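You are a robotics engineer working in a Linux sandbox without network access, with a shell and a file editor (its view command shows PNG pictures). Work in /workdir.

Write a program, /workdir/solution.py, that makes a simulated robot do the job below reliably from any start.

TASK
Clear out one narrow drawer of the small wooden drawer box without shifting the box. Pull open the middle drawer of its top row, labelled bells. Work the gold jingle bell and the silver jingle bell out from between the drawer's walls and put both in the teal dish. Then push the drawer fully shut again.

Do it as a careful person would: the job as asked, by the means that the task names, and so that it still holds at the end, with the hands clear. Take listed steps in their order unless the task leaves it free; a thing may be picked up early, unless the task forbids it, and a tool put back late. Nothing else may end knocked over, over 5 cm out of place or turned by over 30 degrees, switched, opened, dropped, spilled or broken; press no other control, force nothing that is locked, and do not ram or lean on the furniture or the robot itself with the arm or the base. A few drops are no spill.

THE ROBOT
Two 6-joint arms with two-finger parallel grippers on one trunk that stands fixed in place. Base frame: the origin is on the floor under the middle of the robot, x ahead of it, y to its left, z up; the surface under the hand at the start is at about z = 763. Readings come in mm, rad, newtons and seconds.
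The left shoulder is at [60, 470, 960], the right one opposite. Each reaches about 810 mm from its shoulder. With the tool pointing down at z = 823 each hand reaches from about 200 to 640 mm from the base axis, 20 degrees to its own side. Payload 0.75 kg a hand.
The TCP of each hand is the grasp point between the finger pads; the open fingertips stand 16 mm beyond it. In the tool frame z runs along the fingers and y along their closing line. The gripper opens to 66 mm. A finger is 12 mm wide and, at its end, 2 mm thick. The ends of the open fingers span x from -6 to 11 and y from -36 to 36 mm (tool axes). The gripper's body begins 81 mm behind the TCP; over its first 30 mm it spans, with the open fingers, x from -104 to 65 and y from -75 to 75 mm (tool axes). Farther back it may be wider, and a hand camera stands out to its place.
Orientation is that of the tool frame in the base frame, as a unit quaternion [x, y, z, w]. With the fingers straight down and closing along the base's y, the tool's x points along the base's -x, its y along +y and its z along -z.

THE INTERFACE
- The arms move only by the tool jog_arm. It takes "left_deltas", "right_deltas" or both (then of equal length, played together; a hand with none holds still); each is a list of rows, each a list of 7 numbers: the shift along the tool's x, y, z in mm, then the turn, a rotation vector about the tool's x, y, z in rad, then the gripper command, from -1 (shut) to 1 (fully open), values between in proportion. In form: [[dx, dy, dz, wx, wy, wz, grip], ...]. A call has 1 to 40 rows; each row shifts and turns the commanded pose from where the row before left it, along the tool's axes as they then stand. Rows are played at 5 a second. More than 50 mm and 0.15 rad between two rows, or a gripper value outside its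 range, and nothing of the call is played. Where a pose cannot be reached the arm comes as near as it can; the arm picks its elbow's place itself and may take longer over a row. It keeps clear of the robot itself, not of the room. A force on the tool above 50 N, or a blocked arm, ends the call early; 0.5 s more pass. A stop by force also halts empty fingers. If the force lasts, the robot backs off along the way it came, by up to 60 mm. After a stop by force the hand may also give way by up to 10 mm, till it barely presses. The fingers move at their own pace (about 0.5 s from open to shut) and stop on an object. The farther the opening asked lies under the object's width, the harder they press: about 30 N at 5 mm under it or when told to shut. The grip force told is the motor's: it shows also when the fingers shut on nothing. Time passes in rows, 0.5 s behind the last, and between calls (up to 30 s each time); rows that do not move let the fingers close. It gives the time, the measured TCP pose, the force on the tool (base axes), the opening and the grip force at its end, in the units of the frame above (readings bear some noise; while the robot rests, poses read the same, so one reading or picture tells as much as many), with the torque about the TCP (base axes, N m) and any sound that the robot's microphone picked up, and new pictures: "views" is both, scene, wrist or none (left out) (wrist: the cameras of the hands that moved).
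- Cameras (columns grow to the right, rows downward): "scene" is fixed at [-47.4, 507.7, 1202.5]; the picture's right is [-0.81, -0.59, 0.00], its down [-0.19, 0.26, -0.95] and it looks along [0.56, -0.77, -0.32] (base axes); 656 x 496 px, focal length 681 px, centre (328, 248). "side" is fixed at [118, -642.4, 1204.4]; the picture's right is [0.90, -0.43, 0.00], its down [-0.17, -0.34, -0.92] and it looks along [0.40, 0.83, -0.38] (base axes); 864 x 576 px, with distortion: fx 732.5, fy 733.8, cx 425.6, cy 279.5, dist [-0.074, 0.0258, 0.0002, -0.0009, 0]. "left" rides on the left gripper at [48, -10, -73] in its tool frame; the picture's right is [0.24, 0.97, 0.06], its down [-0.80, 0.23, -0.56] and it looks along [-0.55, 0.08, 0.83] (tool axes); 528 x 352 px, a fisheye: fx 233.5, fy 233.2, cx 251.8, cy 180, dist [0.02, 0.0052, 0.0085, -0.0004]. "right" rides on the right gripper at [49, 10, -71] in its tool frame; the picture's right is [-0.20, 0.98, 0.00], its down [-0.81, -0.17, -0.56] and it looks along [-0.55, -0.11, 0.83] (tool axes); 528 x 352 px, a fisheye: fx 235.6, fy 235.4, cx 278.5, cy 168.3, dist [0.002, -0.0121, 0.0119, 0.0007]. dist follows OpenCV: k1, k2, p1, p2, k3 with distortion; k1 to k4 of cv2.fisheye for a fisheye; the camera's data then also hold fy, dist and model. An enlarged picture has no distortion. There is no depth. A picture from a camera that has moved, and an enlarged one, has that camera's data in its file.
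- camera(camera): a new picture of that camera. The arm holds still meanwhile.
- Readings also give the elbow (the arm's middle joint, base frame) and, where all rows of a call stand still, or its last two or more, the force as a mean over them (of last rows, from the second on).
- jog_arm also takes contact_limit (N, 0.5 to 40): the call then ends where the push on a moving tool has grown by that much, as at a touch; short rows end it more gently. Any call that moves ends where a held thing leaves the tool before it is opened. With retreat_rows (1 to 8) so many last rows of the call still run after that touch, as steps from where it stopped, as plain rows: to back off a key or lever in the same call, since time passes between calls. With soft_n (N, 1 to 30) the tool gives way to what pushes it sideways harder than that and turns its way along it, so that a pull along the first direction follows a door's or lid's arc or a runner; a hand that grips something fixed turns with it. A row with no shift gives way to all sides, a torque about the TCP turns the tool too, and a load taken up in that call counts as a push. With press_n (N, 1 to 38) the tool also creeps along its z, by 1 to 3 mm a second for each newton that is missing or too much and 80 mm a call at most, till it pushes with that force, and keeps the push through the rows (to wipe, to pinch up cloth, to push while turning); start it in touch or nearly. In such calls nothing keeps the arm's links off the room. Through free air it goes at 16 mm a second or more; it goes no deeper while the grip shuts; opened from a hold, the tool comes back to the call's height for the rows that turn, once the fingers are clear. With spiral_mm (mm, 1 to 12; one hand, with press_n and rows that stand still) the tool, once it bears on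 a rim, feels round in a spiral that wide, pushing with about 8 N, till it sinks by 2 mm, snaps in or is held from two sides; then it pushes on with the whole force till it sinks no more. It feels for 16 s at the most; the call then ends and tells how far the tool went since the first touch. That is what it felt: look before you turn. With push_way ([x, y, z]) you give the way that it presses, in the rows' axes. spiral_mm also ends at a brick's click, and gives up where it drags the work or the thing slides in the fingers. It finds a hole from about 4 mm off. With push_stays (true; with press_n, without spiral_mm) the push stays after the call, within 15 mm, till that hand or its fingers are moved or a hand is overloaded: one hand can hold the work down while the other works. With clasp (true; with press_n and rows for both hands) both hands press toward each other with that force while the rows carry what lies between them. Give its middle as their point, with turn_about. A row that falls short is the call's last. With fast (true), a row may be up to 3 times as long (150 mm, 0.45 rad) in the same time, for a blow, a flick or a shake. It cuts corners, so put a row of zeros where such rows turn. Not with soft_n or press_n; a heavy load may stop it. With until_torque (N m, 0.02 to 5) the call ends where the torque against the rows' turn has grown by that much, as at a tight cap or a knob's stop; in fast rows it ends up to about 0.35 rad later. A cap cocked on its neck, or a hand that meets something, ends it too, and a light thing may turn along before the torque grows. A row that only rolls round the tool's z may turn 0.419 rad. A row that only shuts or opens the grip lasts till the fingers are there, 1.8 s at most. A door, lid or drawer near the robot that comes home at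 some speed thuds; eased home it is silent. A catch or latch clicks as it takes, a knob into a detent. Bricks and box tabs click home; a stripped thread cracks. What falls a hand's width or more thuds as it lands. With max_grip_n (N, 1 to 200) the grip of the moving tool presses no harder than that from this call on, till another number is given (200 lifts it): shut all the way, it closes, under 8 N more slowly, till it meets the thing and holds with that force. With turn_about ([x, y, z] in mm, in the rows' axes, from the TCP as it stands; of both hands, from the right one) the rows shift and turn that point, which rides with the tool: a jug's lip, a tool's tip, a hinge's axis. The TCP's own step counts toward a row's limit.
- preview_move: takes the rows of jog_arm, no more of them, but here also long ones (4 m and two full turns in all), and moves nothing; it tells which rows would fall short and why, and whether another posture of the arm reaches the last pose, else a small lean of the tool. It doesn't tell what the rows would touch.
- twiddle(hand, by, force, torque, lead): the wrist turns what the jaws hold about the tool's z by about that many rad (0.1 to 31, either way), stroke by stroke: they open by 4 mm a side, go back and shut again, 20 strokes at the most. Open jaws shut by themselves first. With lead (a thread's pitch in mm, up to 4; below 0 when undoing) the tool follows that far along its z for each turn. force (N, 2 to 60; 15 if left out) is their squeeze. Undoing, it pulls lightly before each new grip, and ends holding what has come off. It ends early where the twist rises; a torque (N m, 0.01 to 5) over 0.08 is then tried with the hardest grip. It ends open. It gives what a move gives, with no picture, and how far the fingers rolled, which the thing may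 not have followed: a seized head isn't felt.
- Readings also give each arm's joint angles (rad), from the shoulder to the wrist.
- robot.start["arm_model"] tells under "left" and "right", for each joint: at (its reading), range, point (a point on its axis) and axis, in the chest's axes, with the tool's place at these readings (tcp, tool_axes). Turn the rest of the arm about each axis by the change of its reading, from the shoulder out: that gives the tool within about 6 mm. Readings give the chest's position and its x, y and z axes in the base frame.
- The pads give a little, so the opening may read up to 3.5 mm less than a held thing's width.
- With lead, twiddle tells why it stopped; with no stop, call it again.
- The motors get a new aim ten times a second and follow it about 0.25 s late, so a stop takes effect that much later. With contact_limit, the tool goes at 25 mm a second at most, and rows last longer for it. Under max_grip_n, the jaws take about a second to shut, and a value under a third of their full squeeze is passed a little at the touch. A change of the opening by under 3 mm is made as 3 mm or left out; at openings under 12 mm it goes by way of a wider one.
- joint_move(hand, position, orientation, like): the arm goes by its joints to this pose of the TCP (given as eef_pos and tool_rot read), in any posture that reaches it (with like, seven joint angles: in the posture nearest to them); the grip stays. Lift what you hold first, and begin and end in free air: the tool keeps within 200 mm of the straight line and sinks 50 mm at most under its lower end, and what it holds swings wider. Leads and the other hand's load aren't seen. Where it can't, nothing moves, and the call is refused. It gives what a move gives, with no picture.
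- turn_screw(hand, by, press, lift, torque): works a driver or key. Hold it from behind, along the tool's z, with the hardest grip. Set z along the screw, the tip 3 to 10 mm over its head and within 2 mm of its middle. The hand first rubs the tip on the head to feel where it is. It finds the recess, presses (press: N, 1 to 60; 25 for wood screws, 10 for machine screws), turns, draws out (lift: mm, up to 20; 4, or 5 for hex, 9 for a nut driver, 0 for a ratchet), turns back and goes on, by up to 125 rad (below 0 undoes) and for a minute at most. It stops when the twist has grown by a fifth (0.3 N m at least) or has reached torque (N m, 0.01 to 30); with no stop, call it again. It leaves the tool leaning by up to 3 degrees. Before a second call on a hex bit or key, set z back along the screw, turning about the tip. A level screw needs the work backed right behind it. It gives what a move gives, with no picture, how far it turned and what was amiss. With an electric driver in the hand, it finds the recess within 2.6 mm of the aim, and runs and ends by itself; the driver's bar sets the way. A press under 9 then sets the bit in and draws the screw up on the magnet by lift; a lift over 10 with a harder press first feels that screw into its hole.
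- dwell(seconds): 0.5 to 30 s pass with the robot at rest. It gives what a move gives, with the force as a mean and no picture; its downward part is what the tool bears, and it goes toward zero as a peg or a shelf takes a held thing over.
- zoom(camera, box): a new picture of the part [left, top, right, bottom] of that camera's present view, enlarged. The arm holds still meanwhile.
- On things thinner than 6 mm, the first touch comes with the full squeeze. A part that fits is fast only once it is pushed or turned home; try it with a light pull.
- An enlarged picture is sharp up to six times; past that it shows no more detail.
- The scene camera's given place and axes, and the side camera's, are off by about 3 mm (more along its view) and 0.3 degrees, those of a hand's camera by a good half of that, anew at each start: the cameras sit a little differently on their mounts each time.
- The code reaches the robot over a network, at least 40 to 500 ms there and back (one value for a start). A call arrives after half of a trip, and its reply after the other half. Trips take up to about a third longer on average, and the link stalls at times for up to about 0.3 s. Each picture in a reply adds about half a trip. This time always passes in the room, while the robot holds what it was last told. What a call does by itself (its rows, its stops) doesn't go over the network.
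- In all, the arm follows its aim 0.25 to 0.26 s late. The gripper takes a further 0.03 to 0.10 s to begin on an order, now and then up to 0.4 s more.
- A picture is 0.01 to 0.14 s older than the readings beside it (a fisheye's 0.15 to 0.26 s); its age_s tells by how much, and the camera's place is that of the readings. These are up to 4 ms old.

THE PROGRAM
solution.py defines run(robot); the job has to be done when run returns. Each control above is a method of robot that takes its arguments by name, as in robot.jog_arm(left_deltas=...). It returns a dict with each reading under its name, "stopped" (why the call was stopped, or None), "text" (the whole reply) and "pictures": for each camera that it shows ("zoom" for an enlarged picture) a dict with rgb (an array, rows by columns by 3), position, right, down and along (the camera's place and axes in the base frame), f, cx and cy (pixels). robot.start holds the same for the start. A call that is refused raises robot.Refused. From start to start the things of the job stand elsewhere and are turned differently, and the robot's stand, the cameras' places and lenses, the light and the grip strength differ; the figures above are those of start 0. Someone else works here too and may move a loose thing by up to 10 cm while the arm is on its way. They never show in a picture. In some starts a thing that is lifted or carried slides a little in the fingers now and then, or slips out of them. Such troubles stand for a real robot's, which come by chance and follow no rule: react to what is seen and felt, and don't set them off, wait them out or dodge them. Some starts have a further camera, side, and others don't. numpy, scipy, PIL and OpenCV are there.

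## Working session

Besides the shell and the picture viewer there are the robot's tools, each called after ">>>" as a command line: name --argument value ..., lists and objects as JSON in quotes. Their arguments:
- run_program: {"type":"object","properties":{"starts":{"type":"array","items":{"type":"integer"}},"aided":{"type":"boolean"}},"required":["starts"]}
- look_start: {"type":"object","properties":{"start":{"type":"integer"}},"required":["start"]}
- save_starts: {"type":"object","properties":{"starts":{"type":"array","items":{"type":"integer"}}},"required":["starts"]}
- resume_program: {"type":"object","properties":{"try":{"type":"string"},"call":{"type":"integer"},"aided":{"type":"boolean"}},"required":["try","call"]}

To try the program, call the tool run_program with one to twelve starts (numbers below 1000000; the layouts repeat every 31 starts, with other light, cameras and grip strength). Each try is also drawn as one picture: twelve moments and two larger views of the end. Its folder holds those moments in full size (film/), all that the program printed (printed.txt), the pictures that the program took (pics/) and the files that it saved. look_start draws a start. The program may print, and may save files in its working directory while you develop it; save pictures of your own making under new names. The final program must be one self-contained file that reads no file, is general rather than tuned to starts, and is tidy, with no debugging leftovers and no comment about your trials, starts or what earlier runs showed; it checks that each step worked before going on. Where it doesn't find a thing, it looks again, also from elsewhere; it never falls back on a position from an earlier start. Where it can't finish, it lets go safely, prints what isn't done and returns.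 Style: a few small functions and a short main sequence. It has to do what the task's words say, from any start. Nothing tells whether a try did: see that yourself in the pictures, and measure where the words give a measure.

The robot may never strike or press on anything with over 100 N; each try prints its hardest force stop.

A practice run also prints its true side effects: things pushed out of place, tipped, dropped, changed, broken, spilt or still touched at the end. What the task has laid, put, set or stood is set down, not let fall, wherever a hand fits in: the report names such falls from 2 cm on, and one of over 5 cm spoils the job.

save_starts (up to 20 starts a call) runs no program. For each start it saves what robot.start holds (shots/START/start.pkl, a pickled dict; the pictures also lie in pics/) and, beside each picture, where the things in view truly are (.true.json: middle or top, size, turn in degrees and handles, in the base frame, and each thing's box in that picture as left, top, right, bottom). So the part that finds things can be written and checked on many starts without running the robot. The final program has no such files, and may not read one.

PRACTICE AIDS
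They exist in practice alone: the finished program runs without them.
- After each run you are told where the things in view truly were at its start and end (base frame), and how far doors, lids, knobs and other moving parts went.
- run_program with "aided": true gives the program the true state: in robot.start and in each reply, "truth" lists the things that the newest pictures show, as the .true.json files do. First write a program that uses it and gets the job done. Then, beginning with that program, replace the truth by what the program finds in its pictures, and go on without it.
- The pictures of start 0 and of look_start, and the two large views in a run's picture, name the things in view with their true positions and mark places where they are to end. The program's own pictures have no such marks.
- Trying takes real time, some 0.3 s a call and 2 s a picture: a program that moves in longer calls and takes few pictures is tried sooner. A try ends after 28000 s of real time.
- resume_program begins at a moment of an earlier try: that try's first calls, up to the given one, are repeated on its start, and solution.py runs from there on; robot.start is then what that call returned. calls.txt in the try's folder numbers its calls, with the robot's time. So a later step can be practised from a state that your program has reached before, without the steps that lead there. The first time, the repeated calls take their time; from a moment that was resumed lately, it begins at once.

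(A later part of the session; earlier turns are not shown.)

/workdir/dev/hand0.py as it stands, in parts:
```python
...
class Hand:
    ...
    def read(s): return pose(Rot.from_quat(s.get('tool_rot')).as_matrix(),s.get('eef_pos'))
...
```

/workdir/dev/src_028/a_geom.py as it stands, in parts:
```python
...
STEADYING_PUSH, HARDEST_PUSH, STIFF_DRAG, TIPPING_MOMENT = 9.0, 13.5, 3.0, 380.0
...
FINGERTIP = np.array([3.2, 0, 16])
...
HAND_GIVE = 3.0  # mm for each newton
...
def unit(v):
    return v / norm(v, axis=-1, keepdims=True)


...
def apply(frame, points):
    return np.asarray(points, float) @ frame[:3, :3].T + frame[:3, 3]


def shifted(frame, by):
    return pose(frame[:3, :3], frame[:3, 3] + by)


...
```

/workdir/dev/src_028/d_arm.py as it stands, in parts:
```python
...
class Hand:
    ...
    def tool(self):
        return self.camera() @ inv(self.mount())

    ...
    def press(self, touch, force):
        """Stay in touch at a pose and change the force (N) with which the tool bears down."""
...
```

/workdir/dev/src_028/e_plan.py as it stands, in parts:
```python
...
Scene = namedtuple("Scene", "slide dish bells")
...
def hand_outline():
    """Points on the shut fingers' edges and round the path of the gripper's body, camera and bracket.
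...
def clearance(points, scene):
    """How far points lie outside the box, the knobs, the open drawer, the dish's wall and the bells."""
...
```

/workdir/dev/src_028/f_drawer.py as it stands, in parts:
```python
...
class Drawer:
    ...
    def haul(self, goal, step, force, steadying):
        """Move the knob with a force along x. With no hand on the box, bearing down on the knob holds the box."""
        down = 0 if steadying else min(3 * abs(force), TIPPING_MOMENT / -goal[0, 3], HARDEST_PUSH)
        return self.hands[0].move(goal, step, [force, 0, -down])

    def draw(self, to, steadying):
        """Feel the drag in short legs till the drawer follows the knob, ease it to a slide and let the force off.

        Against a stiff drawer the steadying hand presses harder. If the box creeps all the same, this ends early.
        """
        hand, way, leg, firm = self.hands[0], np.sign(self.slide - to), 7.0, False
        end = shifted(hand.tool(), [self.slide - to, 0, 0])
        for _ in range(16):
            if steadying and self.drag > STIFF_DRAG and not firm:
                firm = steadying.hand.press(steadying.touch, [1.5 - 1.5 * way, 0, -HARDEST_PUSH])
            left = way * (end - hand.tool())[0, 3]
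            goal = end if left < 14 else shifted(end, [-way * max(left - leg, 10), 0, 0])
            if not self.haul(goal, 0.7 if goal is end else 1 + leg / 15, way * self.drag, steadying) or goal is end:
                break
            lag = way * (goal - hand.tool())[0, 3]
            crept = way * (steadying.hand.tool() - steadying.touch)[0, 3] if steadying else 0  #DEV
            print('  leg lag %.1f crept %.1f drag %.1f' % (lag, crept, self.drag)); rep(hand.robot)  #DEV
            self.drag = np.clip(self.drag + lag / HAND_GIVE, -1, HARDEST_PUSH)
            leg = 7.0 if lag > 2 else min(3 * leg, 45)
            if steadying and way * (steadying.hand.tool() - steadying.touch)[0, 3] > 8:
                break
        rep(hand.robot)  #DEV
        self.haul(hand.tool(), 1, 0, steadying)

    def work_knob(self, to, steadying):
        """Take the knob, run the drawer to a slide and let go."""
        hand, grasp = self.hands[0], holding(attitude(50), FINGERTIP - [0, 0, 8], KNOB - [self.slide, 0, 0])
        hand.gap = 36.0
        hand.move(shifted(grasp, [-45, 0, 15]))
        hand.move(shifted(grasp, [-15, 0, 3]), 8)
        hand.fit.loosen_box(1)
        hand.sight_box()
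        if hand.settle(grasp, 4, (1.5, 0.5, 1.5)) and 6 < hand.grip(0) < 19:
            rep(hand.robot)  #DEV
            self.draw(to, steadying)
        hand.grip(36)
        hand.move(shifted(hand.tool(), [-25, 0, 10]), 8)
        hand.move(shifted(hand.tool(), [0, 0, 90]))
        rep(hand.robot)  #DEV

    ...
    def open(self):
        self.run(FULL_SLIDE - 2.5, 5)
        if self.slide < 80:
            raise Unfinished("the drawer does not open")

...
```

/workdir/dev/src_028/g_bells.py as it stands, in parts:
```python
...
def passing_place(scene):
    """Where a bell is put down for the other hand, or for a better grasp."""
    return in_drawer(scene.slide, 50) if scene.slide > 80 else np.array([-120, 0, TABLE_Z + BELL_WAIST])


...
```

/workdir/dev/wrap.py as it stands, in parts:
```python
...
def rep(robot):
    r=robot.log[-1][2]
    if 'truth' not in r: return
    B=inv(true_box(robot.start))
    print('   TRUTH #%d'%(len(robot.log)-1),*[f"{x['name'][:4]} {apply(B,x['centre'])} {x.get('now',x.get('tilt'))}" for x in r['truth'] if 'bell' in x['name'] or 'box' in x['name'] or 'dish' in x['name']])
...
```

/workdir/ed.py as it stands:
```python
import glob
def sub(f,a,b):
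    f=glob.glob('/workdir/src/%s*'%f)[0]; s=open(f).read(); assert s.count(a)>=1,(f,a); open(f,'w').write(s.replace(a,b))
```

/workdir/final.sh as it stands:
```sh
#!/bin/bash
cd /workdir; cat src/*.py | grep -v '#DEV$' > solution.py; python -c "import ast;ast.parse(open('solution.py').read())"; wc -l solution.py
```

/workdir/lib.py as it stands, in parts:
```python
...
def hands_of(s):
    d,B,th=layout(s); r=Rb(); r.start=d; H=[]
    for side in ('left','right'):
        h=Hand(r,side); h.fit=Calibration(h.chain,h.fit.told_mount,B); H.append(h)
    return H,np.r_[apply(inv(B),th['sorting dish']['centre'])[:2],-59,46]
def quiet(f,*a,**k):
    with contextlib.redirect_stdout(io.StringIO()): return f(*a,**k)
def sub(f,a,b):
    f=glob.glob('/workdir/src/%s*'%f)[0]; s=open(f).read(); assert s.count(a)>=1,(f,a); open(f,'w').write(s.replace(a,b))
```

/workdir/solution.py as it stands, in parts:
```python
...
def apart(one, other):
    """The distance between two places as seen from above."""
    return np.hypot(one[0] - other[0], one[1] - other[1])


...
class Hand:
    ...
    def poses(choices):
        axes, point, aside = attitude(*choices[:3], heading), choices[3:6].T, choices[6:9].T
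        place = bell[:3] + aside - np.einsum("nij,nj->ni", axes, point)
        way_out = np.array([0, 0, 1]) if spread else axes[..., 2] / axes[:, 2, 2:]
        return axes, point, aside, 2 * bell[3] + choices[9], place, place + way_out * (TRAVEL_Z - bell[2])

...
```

```bash
cd /workdir && cat dev/drop.py; cat > e1.py <<'E'
from ed import sub
sub('e','''upright, hold = [0, 0, -1], FINGERTIP + [[-3.5, 0, -6.5], [3.5, 0, 2]]''','''upright, hold = [0, 0, -1], FINGERTIP + bell[3] * np.array([[-0.4, 0, -0.75], [0.4, 0, 0.24]])''')
sub('e','''2 * bell[3] + choices[9], place''','''2 * bell[3] + choices[9] * (bell[3] > 0), place''')
E
python e1.py; cat > t55.py <<'E'
from lib import *
O,P=hand_outline()
for s in map(int,sys.argv[1:]):
    H,dish=hands_of(s); sc=Scene(92,dish,[]); print('layout',s)
    for x in (-79,15,27):
        row=[]
        for y in (-31,31):
            b=np.array([x,y,-7.]); inward=unit(np.sign(passing_place(sc)-b))
            spot=b+[0,0,6.5]-4*inward
            p=max((quiet(plan_reach,h,np.r_[spot,0],sc) for h in H),key=lambda p:p.merit); pts=apply(p.tool,O)
            row.append('%s%5.1f room %4.1f z%s x%s'%(p.hand.side[0],p.merit,clearance(pts,sc).min(),p.tool[:3,2].round(2).tolist(),p.tool[:3,0]))
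        print('%4d'%x,*row)
E
python t55.py 4 16 29 17
```

```text
def main(robot):
    left, right = Hand(robot, "left"), Hand(robot, "right")
    left.other, right.other = right, left
    hands = ready_hands(left, right); drawer=Drawer(hands); drawer.open(); dish=find_dish(hands,np.array([-100,-150,0.]))
    rng=np.random.default_rng(int(robot.start['left_eef_pos'][0]*10)); B=inv(true_box(robot.start))
    bells=look_for_bells(hands, in_drawer(drawer.slide, 66), (58, 36))
    def where(name):
        for n,k,o in robot.log[::-1]:
            if name in truth(o): t=truth(o)[name]; return apply(B,t['centre']),t.get('tilt',0)
    names=[x['name'] for x in robot.log[-1][2]['truth'] if 'jingle' in x['name']]; print(names)
    R=bells[0][3]
    def allb():
        return [(apply(B,x['centre']),x.get('tilt',0)) for x in robot.log[-1][2]['truth'] if 'jingle' in x['name']]
    for first in bells:
        b=first
        for it in range(5):
          try:
            others=[np.r_[p,R] for p,_ in allb() if norm((p-b[:3])[:2])>8]
            sc=Scene(drawer.slide,dish,others+[b])
            g=choose_grasp(hands,[b],sc); hand=g.hand
            ok=take_bell(g); print('## took',ok,b,g.merit)
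            if not ok: break
            kind=rng.choice(['drawer','dish','table']) if it else 'drawer'
            spot={'drawer':in_drawer(drawer.slide,50)+[0,0,62],'dish':in_dish(dish)+[0,0,50],'table':np.array([-175,rng.uniform(-40,60),-30])}[kind]
            for _ in range(300):
                axes=attitude(rng.uniform(-30,50),rng.uniform(-45,45),rng.uniform(-120,120),hand.heading(spot))
                tool=holding(axes,g.point,spot); pts=apply(tool,hand_outline(30))
                tilt=np.degrees(np.arccos((axes@g.tool[2,:3])[2]))
                if tilt>40 and clearance(pts,sc._replace(bells=others)).min()>5 and pts[:,2].min()>-70 and hand.reaches(tool) and hand.reaches(shifted(tool,[0,0,90-spot[2]])): break
            else: tool=holding(g.tool[:3,:3],g.point,spot)
            hand.move(shifted(tool,[0,0,90-spot[2]])); hand.move(tool,12); hand.grip(30); hand.move(shifted(tool,[0,0,90-spot[2]]))
            next(views_onto(hands,np.r_[spot[:2],-50]))
            new=[(p,t) for p,t in allb() if all(norm(p-o[:3])>3 for o in others)]
            print('## dropped',kind,tilt,new)
            p=new[0][0]; z=-7 if p[2]>-30 else (TABLE_Z+DISH_FLOOR+7 if norm((p-dish[:3])[:2])<dish[3]-5 else TABLE_Z+7)
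            seen=look_for_bells(hands,np.r_[p[:2]+rng.uniform(-25,25,2)*[1,z<-20]-[0,p[1]*(z>-20)],z],(60,60))
            b=np.r_[p[:2],z,R]
          except (Unfinished,IndexError) as e: print('## skip',e); break
layout 4
 -79 l -9.4 room -0.7 z[-0.15, -0.58, -0.8] x[-1.   0.1  0.1] r -6.6 room  1.3 z[-0.2, 0.49, -0.85] x[-1.  -0.1  0.2]
  15 l-11.5 room -2.1 z[0.64, -0.31, -0.71] x[0.8 0.1 0.7] r-11.2 room -2.1 z[0.64, 0.31, -0.71] x[ 0.8 -0.1  0.7]
  27 r-38.3 room -9.2 z[0.72, -0.07, -0.69] x[ 0.7 -0.   0.7] r-38.2 room -9.1 z[0.72, 0.07, -0.69] x[0.7 0.  0.7]
layout 16
 -79 l -6.4 room  1.3 z[-0.2, -0.39, -0.9] x[-1.   0.1  0.2] r -6.4 room  1.3 z[-0.2, 0.38, -0.9] x[-1.  -0.1  0.2]
  15 l-11.3 room -2.1 z[0.64, -0.31, -0.71] x[0.8 0.1 0.7] r-11.2 room -2.1 z[0.64, 0.31, -0.71] x[ 0.8 -0.1  0.7]
  27 l-38.3 room -9.1 z[0.72, -0.07, -0.69] x[ 0.7 -0.   0.7] r-38.2 room -9.2 z[0.72, 0.07, -0.69] x[0.7 0.  0.7]
layout 29
 -79 l -7.0 room  1.3 z[-0.2, -0.53, -0.82] x[-1.   0.1  0.2] l-18.6 room -5.0 z[0.27, -0.34, -0.9] x[ 0.7 -0.6  0.4]
  15 l-11.6 room -2.3 z[0.64, -0.29, -0.71] x[0.8 0.  0.7] l-11.3 room -2.1 z[0.64, 0.3, -0.71] x[ 0.8 -0.1  0.7]
  27 l-38.4 room -9.1 z[0.72, -0.06, -0.69] x[ 0.7 -0.   0.7] l-38.2 room -9.1 z[0.72, 0.06, -0.69] x[0.7 0.  0.7]
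layout 17
 -79 l -6.2 room  1.3 z[-0.25, -0.27, -0.93] x[-1.  -0.   0.3] l -6.2 room  1.3 z[-0.25, 0.27, -0.93] x[-1.   0.   0.3]
  15 l-11.2 room -2.1 z[0.64, -0.31, -0.71] x[0.8 0.1 0.7] l-24.1 room -6.3 z[0.63, 0.03, -0.78] x[ 0.8 -0.2  0.6]
  27 l-52.7 room -11.5 z[0.62, -0.07, -0.78] x[-0.4 -0.9 -0.3] l-53.0 room -11.6 z[0.65, -0.02, -0.76] x[-0.4 -0.9 -0.3]
```

```bash
cd /workdir && cp dev/src_028/e_plan.py src/ && cat > e1.py <<'E'
from ed import sub
s=open('src/f_drawer.py').read()
a=s.index('        hand, way, leg, firm ='); b=s.index('    def work_knob')
s=s[:a]+'''        hand, way, leg, firm = self.hands[0], np.sign(self.slide - to), 7.0, False
        start = hand.tool()
        for _ in range(16):
            if steadying and self.drag > STIFF_DRAG and not firm:
                firm = steadying.hand.press(steadying.touch, [1.5 - 1.5 * way, 0, -HARDEST_PUSH])
                if not firm:
                    break
            crept = (steadying.hand.tool() - steadying.touch)[0, 3] if steadying else 0
            end = shifted(start, [self.slide - to + crept, 0, 0])
            left = way * (end - hand.tool())[0, 3]
            short = max(left - leg, 10) if left > 14 else 0
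            goal, step = shifted(end, [-way * short, 0, 0]), 1 + leg / 15 if short else 0.7
            if abs(crept) > 7 or not self.haul(goal, step, way * self.drag, steadying) or not short:
                break
            lag = way * (goal - hand.tool())[0, 3]
            print('  leg lag %.1f crept %.1f drag %.1f' % (lag, crept, self.drag)); rep(hand.robot)  #DEV
            self.drag = np.clip(self.drag + lag / HAND_GIVE, -1, HARDEST_PUSH)
            leg = 7.0 if lag > 2 else min(3 * leg, 45)
        rep(hand.robot)  #DEV
        self.haul(hand.tool(), 1, 0, steadying)

'''+s[b:]
open('src/f_drawer.py','w').write(s)
E
python e1.py; cat src/b_box.py src/c_things.py | grep -v '#DEV$'
```

```text
# ---------------------------------------------------------------- seeing the box

def pale_patches(view):
    """Outlines, as rays, of convex patches that are less yellow than the wood round them."""
    rgb = cv2.GaussianBlur(view.rgb, (0, 0), 0.8)
    paleness = np.log((rgb[..., 2] + 8) / (rgb[..., 0] + 8))
    lit = cv2.morphologyEx(rgb[..., 2], cv2.MORPH_CLOSE, np.ones((3, 3))) > 40
    patches = []
    for level in np.arange(-0.7, 0.15, 0.05):
        mask = ((paleness > level) & lit).astype(np.uint8)
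        for contour in cv2.findContours(mask, cv2.RETR_LIST, cv2.CHAIN_APPROX_SIMPLE)[0]:
            area = -cv2.contourArea(contour, oriented=True)
            if 25 < area < 30000 and area > 0.75 * cv2.contourArea(hull := cv2.convexHull(contour)[:, 0]):
                patches.append(view.rays(hull + 0.5 * unit(hull - hull.mean(0))))
    return patches


def label_sightings(patches, facing):
    """Middles of the patches that have a label's shape if the box has these axes; ranged by width."""
    middles = []
    for rays in (patch @ facing for patch in patches):
        if rays[:, 0].min() > 0.15:
            m = cv2.moments((1000 * rays[:, 1:] / rays[:, :1]).astype(np.float32))
            width, height = np.sqrt(12 * np.array([m["mu20"], m["mu02"]]) / m["m00"])
            if 2.2 < width / height < 5 and m["mu11"] ** 2 < 0.36 * m["mu20"] * m["mu02"]:
                middles.append(np.array([1000, m["m10"] / m["m00"], m["m01"] / m["m00"]]) * LABEL[0] / width)
    return np.reshape(middles, (-1, 3))


def find_labels(view, facings):
    """The box's rough pose in the camera's frame, and which labels show; facings are axes to try."""
    patches, best = pale_patches(view), (1.5, None, np.zeros(6, bool), None)
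    for facing in facings:
        seen = label_sightings(patches, facing)
        for middle, label in itertools.product(seen, LABELS):
            scale = middle[0] / seen[:, :1]
            misfit = norm((LABELS - label + middle)[:, None] - seen * scale, axis=2) + 60 * abs(np.log(scale.T))
            support = np.clip(1 - (misfit.min(1) / 30) ** 2, 0, 1)
            if support.sum() > best[0]:
                best = (support.sum(), pose(facing, facing @ (middle - label)), support > 0,
                        unit(seen[misfit.argmin(1)]) @ facing.T)
    _, box, shown, rays = best
    if box is None:
        return None, shown

    def errors(step):
        off = unit(apply(box @ nudge(step), LABELS[shown])) - rays[shown]
        return np.r_[off.ravel() / 0.004, step / [100, 100, 100, 0.06, 0.06, 0.2]]

    return box @ nudge(least_squares(errors, np.zeros(6), loss="soft_l1").x), shown


def label_edges(middles):
    """Points on the outlines of labels, with the outline's direction and the outward one."""
    marks = [([0, y, side], [0, 1, 0], [0, 0, side]) for y in np.linspace(-0.88, 0.88, 10) for side in (1, -1)]
    marks += [([0, side, z], [0, 0, 1], [0, side, 0]) for z in np.linspace(-0.6, 0.6, 4) for side in (1, -1)]
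    spots, along, outward = np.tile(np.array(marks, float), (len(middles), 1, 1)).transpose(1, 0, 2)
    return np.repeat(middles, len(marks), axis=0) + spots * np.r_[0, LABEL / 2], along, outward


def trace_edges(view, frame, edges, reach, channel=2):
    """Where the picture darkens outward within reach pixels of each edge: pixel, normal, found."""
    points, along, outward = edges
    at = view.pixels(apply(frame, points))
    tangent = unit(view.pixels(apply(frame, points + along)) - at + 1e-9)
    normal = np.c_[-tangent[:, 1], tangent[:, 0]]
    normal *= np.sign(np.sum(normal * (view.pixels(apply(frame, points + outward)) - at), axis=1))[:, None]
    steps = np.arange(-reach - 1, reach + 1.01, 0.25)
    lines = at[:, None] + steps[:, None] * normal[:, None]
    profile = np.mean([map_coordinates(view.rgb[..., channel], (lines + side * tangent[:, None]).T[::-1],
                                       order=1, cval=np.nan).T for side in (-1, 0, 1)], axis=0)
    drop = np.nan_to_num(profile[:, :-8] - profile[:, 8:])
    index, top = drop.argmax(1), drop.max(1)
    found = (top > 8) & (top > 0.15 * profile[np.arange(len(at)), index]) & (index % (drop.shape[1] - 1) > 0)
    near = abs(np.arange(drop.shape[1]) - index[:, None]) <= 6
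    weight = np.clip(drop - 0.7 * top[:, None], 0, None) * near + 1e-9
    return at + (weight @ steps[4:-4] / weight.sum(1))[:, None] * normal, normal, found


def fit_labels(view, box):
    """Fit the box's pose to the labels of the other drawers: edge points that agree, pose, covariance."""
    edges = label_edges(np.delete(LABELS, BELLS_LABEL, axis=0))
    for reach in (4, 2.5, 2):
        pixels, normal, found = trace_edges(view, box, edges, reach)

        def errors(step):
            off = np.sum((view.pixels(apply(nudge(step) @ box, edges[0])) - pixels) * normal, axis=1)
            return np.r_[off[found] / 0.3, step / [30, 30, 30, 0.1, 0.1, 0.1]]

        fit = least_squares(errors, np.zeros(6), loss="soft_l1", x_scale=[1, 1, 1, 0.005, 0.005, 0.005])
        box = nudge(fit.x) @ box
    return np.sum(abs(fit.fun[:-6]) < 1.7), box, 4 * inv(fit.jac.T @ fit.jac)


def label_slide(view, box):
    """How far the drawer is out, going by its label; None if the label does not show."""
    slides = np.arange(-4, 100, 0.1)
    points, _, outward = label_edges(LABELS[[BELLS_LABEL]])
    inner, outer = (view.sample(apply(box, points + side * outward - slides[:, None, None] * [1, 0, 0]))[..., 2]
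                    for side in (-1.2, 1.2))
    contrast = np.mean((inner - outer) / (np.median(inner, axis=1).max() + 1), axis=1)
    weight = np.clip(contrast - 0.8 * contrast.max(), 0, None) * (abs(slides - slides[contrast.argmax()]) < 3)
    return weight @ slides / weight.sum() if contrast.max() > 0.12 else None


def fingertip_shift(view, mount):
    """How many pixels the shut fingertips show from where this camera mount puts them, or None."""
    along = np.repeat([[0.2, 0.443, -1], [0.2, -0.443, -1]], 10, axis=0)
    points = np.repeat([[8.4, 0.5, 16], [8.4, -0.5, 16]], 10, axis=0) + along * np.tile(np.r_[3:33:10j], 2)[:, None]
    pixels, normal, found = trace_edges(view, inv(mount), (points, along, np.array([-1, 0, 0])), 16, channel=0)
    off = np.sum((pixels - view.pixels(apply(inv(mount), points))) * normal, axis=1)
    shift = least_squares(lambda s: (normal @ s - off) * found, np.zeros(2), loss="soft_l1", f_scale=0.3).x
    agree = found & (abs(normal @ shift - off) < 1.5)
    return shift if agree.reshape(2, -1).sum(1).min() >= 7 else None


# ---------------------------------------------------------------- seeing the bells and the dish

def top_view(view, camera, middle, span, grain):
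    """The picture laid on the level plane through middle: the plane's points and their colours."""
    steps = np.arange(-span, span, grain)
    points = middle + grid(steps, steps, [0]).reshape(len(steps), len(steps), 3)
    return points, view.sample(apply(inv(camera), points))


def edge_field(colours):
    """Edges as complex numbers, at twice the gradient's angle and of size near 1 where they are clear."""
    logs = np.log(cv2.GaussianBlur(colours, (0, 0), 1.2) + 20)
    layers = logs.mean(2), logs[..., 0] - logs[..., 2]
    edges = sum((np.gradient(layer, axis=0) + 1j * np.gradient(layer, axis=1)) ** 2 for layer in layers)
    return edges / (abs(edges) + 6 * np.median(abs(edges[colours.any(2)])) + 1e-9)


def ring_fit(edges, radius, grain, blur):
    """For each point, the share of the circle round it that edges run along."""
    steps = grain * np.arange(-int(1.3 * radius / grain) - 4, int(1.3 * radius / grain) + 5)
    offsets = steps[:, None] + 1j * steps
    ring = np.exp(-((abs(offsets) - radius) / blur) ** 2 - 2j * np.angle(offsets))
    return fftconvolve(edges, ring / abs(ring).sum(), "same").real


def bell_sightings(view, camera, middle, span, grain=0.25):
    """What has a bell's waist, shoulder and stub near middle, as rows x, y, z, radius, likeness."""
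    radii, fits = np.arange(7, 10.6, 0.25), 0
    for height, share, weight in ((10.4, 0.19, 0.2), (5.3, 0.7, 0.5), (0, 1, 1)):
        points, colours = top_view(view, camera, middle + [0, 0, height], span, grain)
        edges = edge_field(colours)
        fits += weight * np.array([ring_fit(edges, share * radius, grain, 0.45) for radius in radii])
    likeness = fits.max(0)
    peaks = (likeness == maximum_filter(likeness, int(18 / grain))) & (likeness > 0.25)
    return np.c_[points[peaks], radii[fits.argmax(0)[peaks]], likeness[peaks]]


def dish_sighting(view, camera, middle, radii=range(42, 54)):
    """The teal disc with one of these radii near middle, as x, y, z, radius; None if none shows."""
    points, colours = top_view(view, camera, np.r_[middle[:2], TABLE_Z + DISH_HEIGHT], 250, 1.0)
    red, green, blue = np.log(cv2.GaussianBlur(colours, (0, 0), 1.0) + 8).transpose(2, 0, 1)
    teal = np.clip((np.minimum(green - red, blue - red + 0.2) - 0.08) / 0.15, 0, 1)
    soft = cv2.GaussianBlur(teal, (0, 0), 1.5)
    edges = (np.gradient(soft, axis=0) + 1j * np.gradient(soft, axis=1)) ** 2
    fits = np.array([ring_fit(edges / (abs(edges) + 0.003), radius, 1.0, 2.0) for radius in radii])
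    fits *= cv2.blur(teal, (60, 60)) > 0.3
    size, row, column = np.unravel_index(fits.argmax(), fits.shape)
    return np.r_[points[row, column], radii[size]] if fits.max() > 0.3 else None
```

```bash
cd /workdir && ./final.sh && awk 'length>120{print FILENAME": "FNR": "length}' solution.py; python - <<'E'
import ast,re
src=open('solution.py').read(); tree=ast.parse(src)
names=[n.name for n in ast.walk(tree) if isinstance(n,(ast.FunctionDef,ast.ClassDef))]+[t.id for n in tree.body if isinstance(n,ast.Assign) for t in ast.walk(n.targets[0]) if isinstance(t,ast.Name)]+[a.asname or a.name for n in tree.body if isinstance(n,(ast.Import,ast.ImportFrom)) for a in n.names]
print([n for n in names if len(re.findall(r'\b%s\b'%n,src))<2])
print(sorted([(n.end_lineno-n.lineno+1,n.name) for n in ast.walk(tree) if isinstance(n,ast.FunctionDef)])[-8:])
E
grep -n -E 'print|rep\(|note\(' solution.py; sed -n '/def move(self/,/def learn/p' solution.py
```

```text
1094 solution.py
solution.py: 707: 121
solution.py: 892: 121
[]
[(19, 'play'), (20, 'clearance'), (21, 'find_labels'), (22, 'clear_drawer'), (23, 'draw'), (24, 'deliver'), (28, 'move'), (44, 'plan_reach')]
1082:        print("Not done:", trouble)
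    def move(self, goal, step=25.0, push=None):
        """Take the TCP straight to a pose, by step mm a row, leading each joint by its friction.

        In touch with something, push is the force (N) that the tool is to end with.
        """
        box, zeros, _ = self.fit.parts()
        goal, first = box @ goal, self.joints() + zeros
        last, origin = self.chain.posture(goal), self.chain.forward(first)[:3, 3]
        if last is None:
            raise Unfinished(f"the {self.side} hand does not reach far enough")
        force = np.zeros(3) if push is None else box[:3, :3] @ push
        before, self.strain = self.strain, self.chain.effect(last)[1][:, :3] @ force / JOINT_STIFFNESS
        count = 1 + int(max(norm(goal[:3, 3] - origin) / step, abs(last - first).max() / 0.12,
                            abs(self.strain - before).max() / 0.012))
        joints, way, aims = first, np.zeros(6), []
        for share in np.arange(1, count + 1) / count:
            blend = first + share * (last - first)
            target = pose(self.chain.forward(blend)[:3, :3], origin + share * (goal[:3, 3] - origin))
            following = self.chain.solve(target, blend)[0]
            urge = (following - joints) * count + np.clip(self.strain - before, -0.01, 0.01)
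            way = np.where(abs(urge) > 0.0015, np.sign(urge), way)
            joints, lead = following, self.leads(target, way)
            aims.append(self.chain.forward(joints - zeros + lead + before + share * (self.strain - before)))
        arrived, self.parked = self.play(aims + aims[-1:]), False
        reached = self.joints() + zeros
        if arrived and push is None:
            self.learn(first, last, reached, way)
        return arrived

    def press(self, touch, force):
        """Stay in touch at a pose and change the force (N) with which the tool bears down."""
        box, zeros, _ = self.fit.parts()
        joints = self.chain.solve(box @ touch, self.joints() + zeros)[0]
        tool, effect = self.chain.effect(joints)
        self.strain = effect[:, :3] @ box[:3, :3] @ force / JOINT_STIFFNESS
        way = force[2] * np.array([0, -1, 1, 0, 0, 0])  # shoulder down, elbow outward
        aim = self.chain.forward(joints - zeros + self.leads(tool, way) + self.strain)
        return self.play(stages(self.aim, aim, 4) + [aim])

    def learn(self, first, last, reached, way):
```

```bash
cd /workdir && cat > e1.py <<'E'
from ed import sub
sub('e','''        best = differential_evolution(cost, [(-35, 55), (-45, 45), (roll, roll + 90), *hold.T, *asides, (5.5, 11)],
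                                      popsize=14, maxiter=70, seed=0, polish=False, vectorized=True, updating="deferred")
''','''        bounds = [(-35, 55), (-45, 45), (roll, roll + 90), *hold.T, *asides, (5.5, 11)]
        best = differential_evolution(cost, bounds, popsize=14, maxiter=70, seed=0, polish=False,
                                      vectorized=True, updating="deferred")
''')
sub('e','''    def poses(choices):
''','''    def poses(choices):
        """The choices are pitch, lean, roll, the point of hold (3), a shift aside (3) and the spare opening."""
''')
sub('g','''            if likeness > 0.55 and np.all(abs(bell[:2] - middle[:2]) < span) and all(apart(bell, b) > 12 for b in bells):
''','''            inside = np.all(abs(bell[:2] - middle[:2]) < span)
            if likeness > 0.55 and inside and all(apart(bell, other) > 12 for other in bells):
''')
E
python e1.py && ./final.sh && awk 'length>120' solution.py; cp -r src dev/src_030
```

```text
1097 solution.py
```

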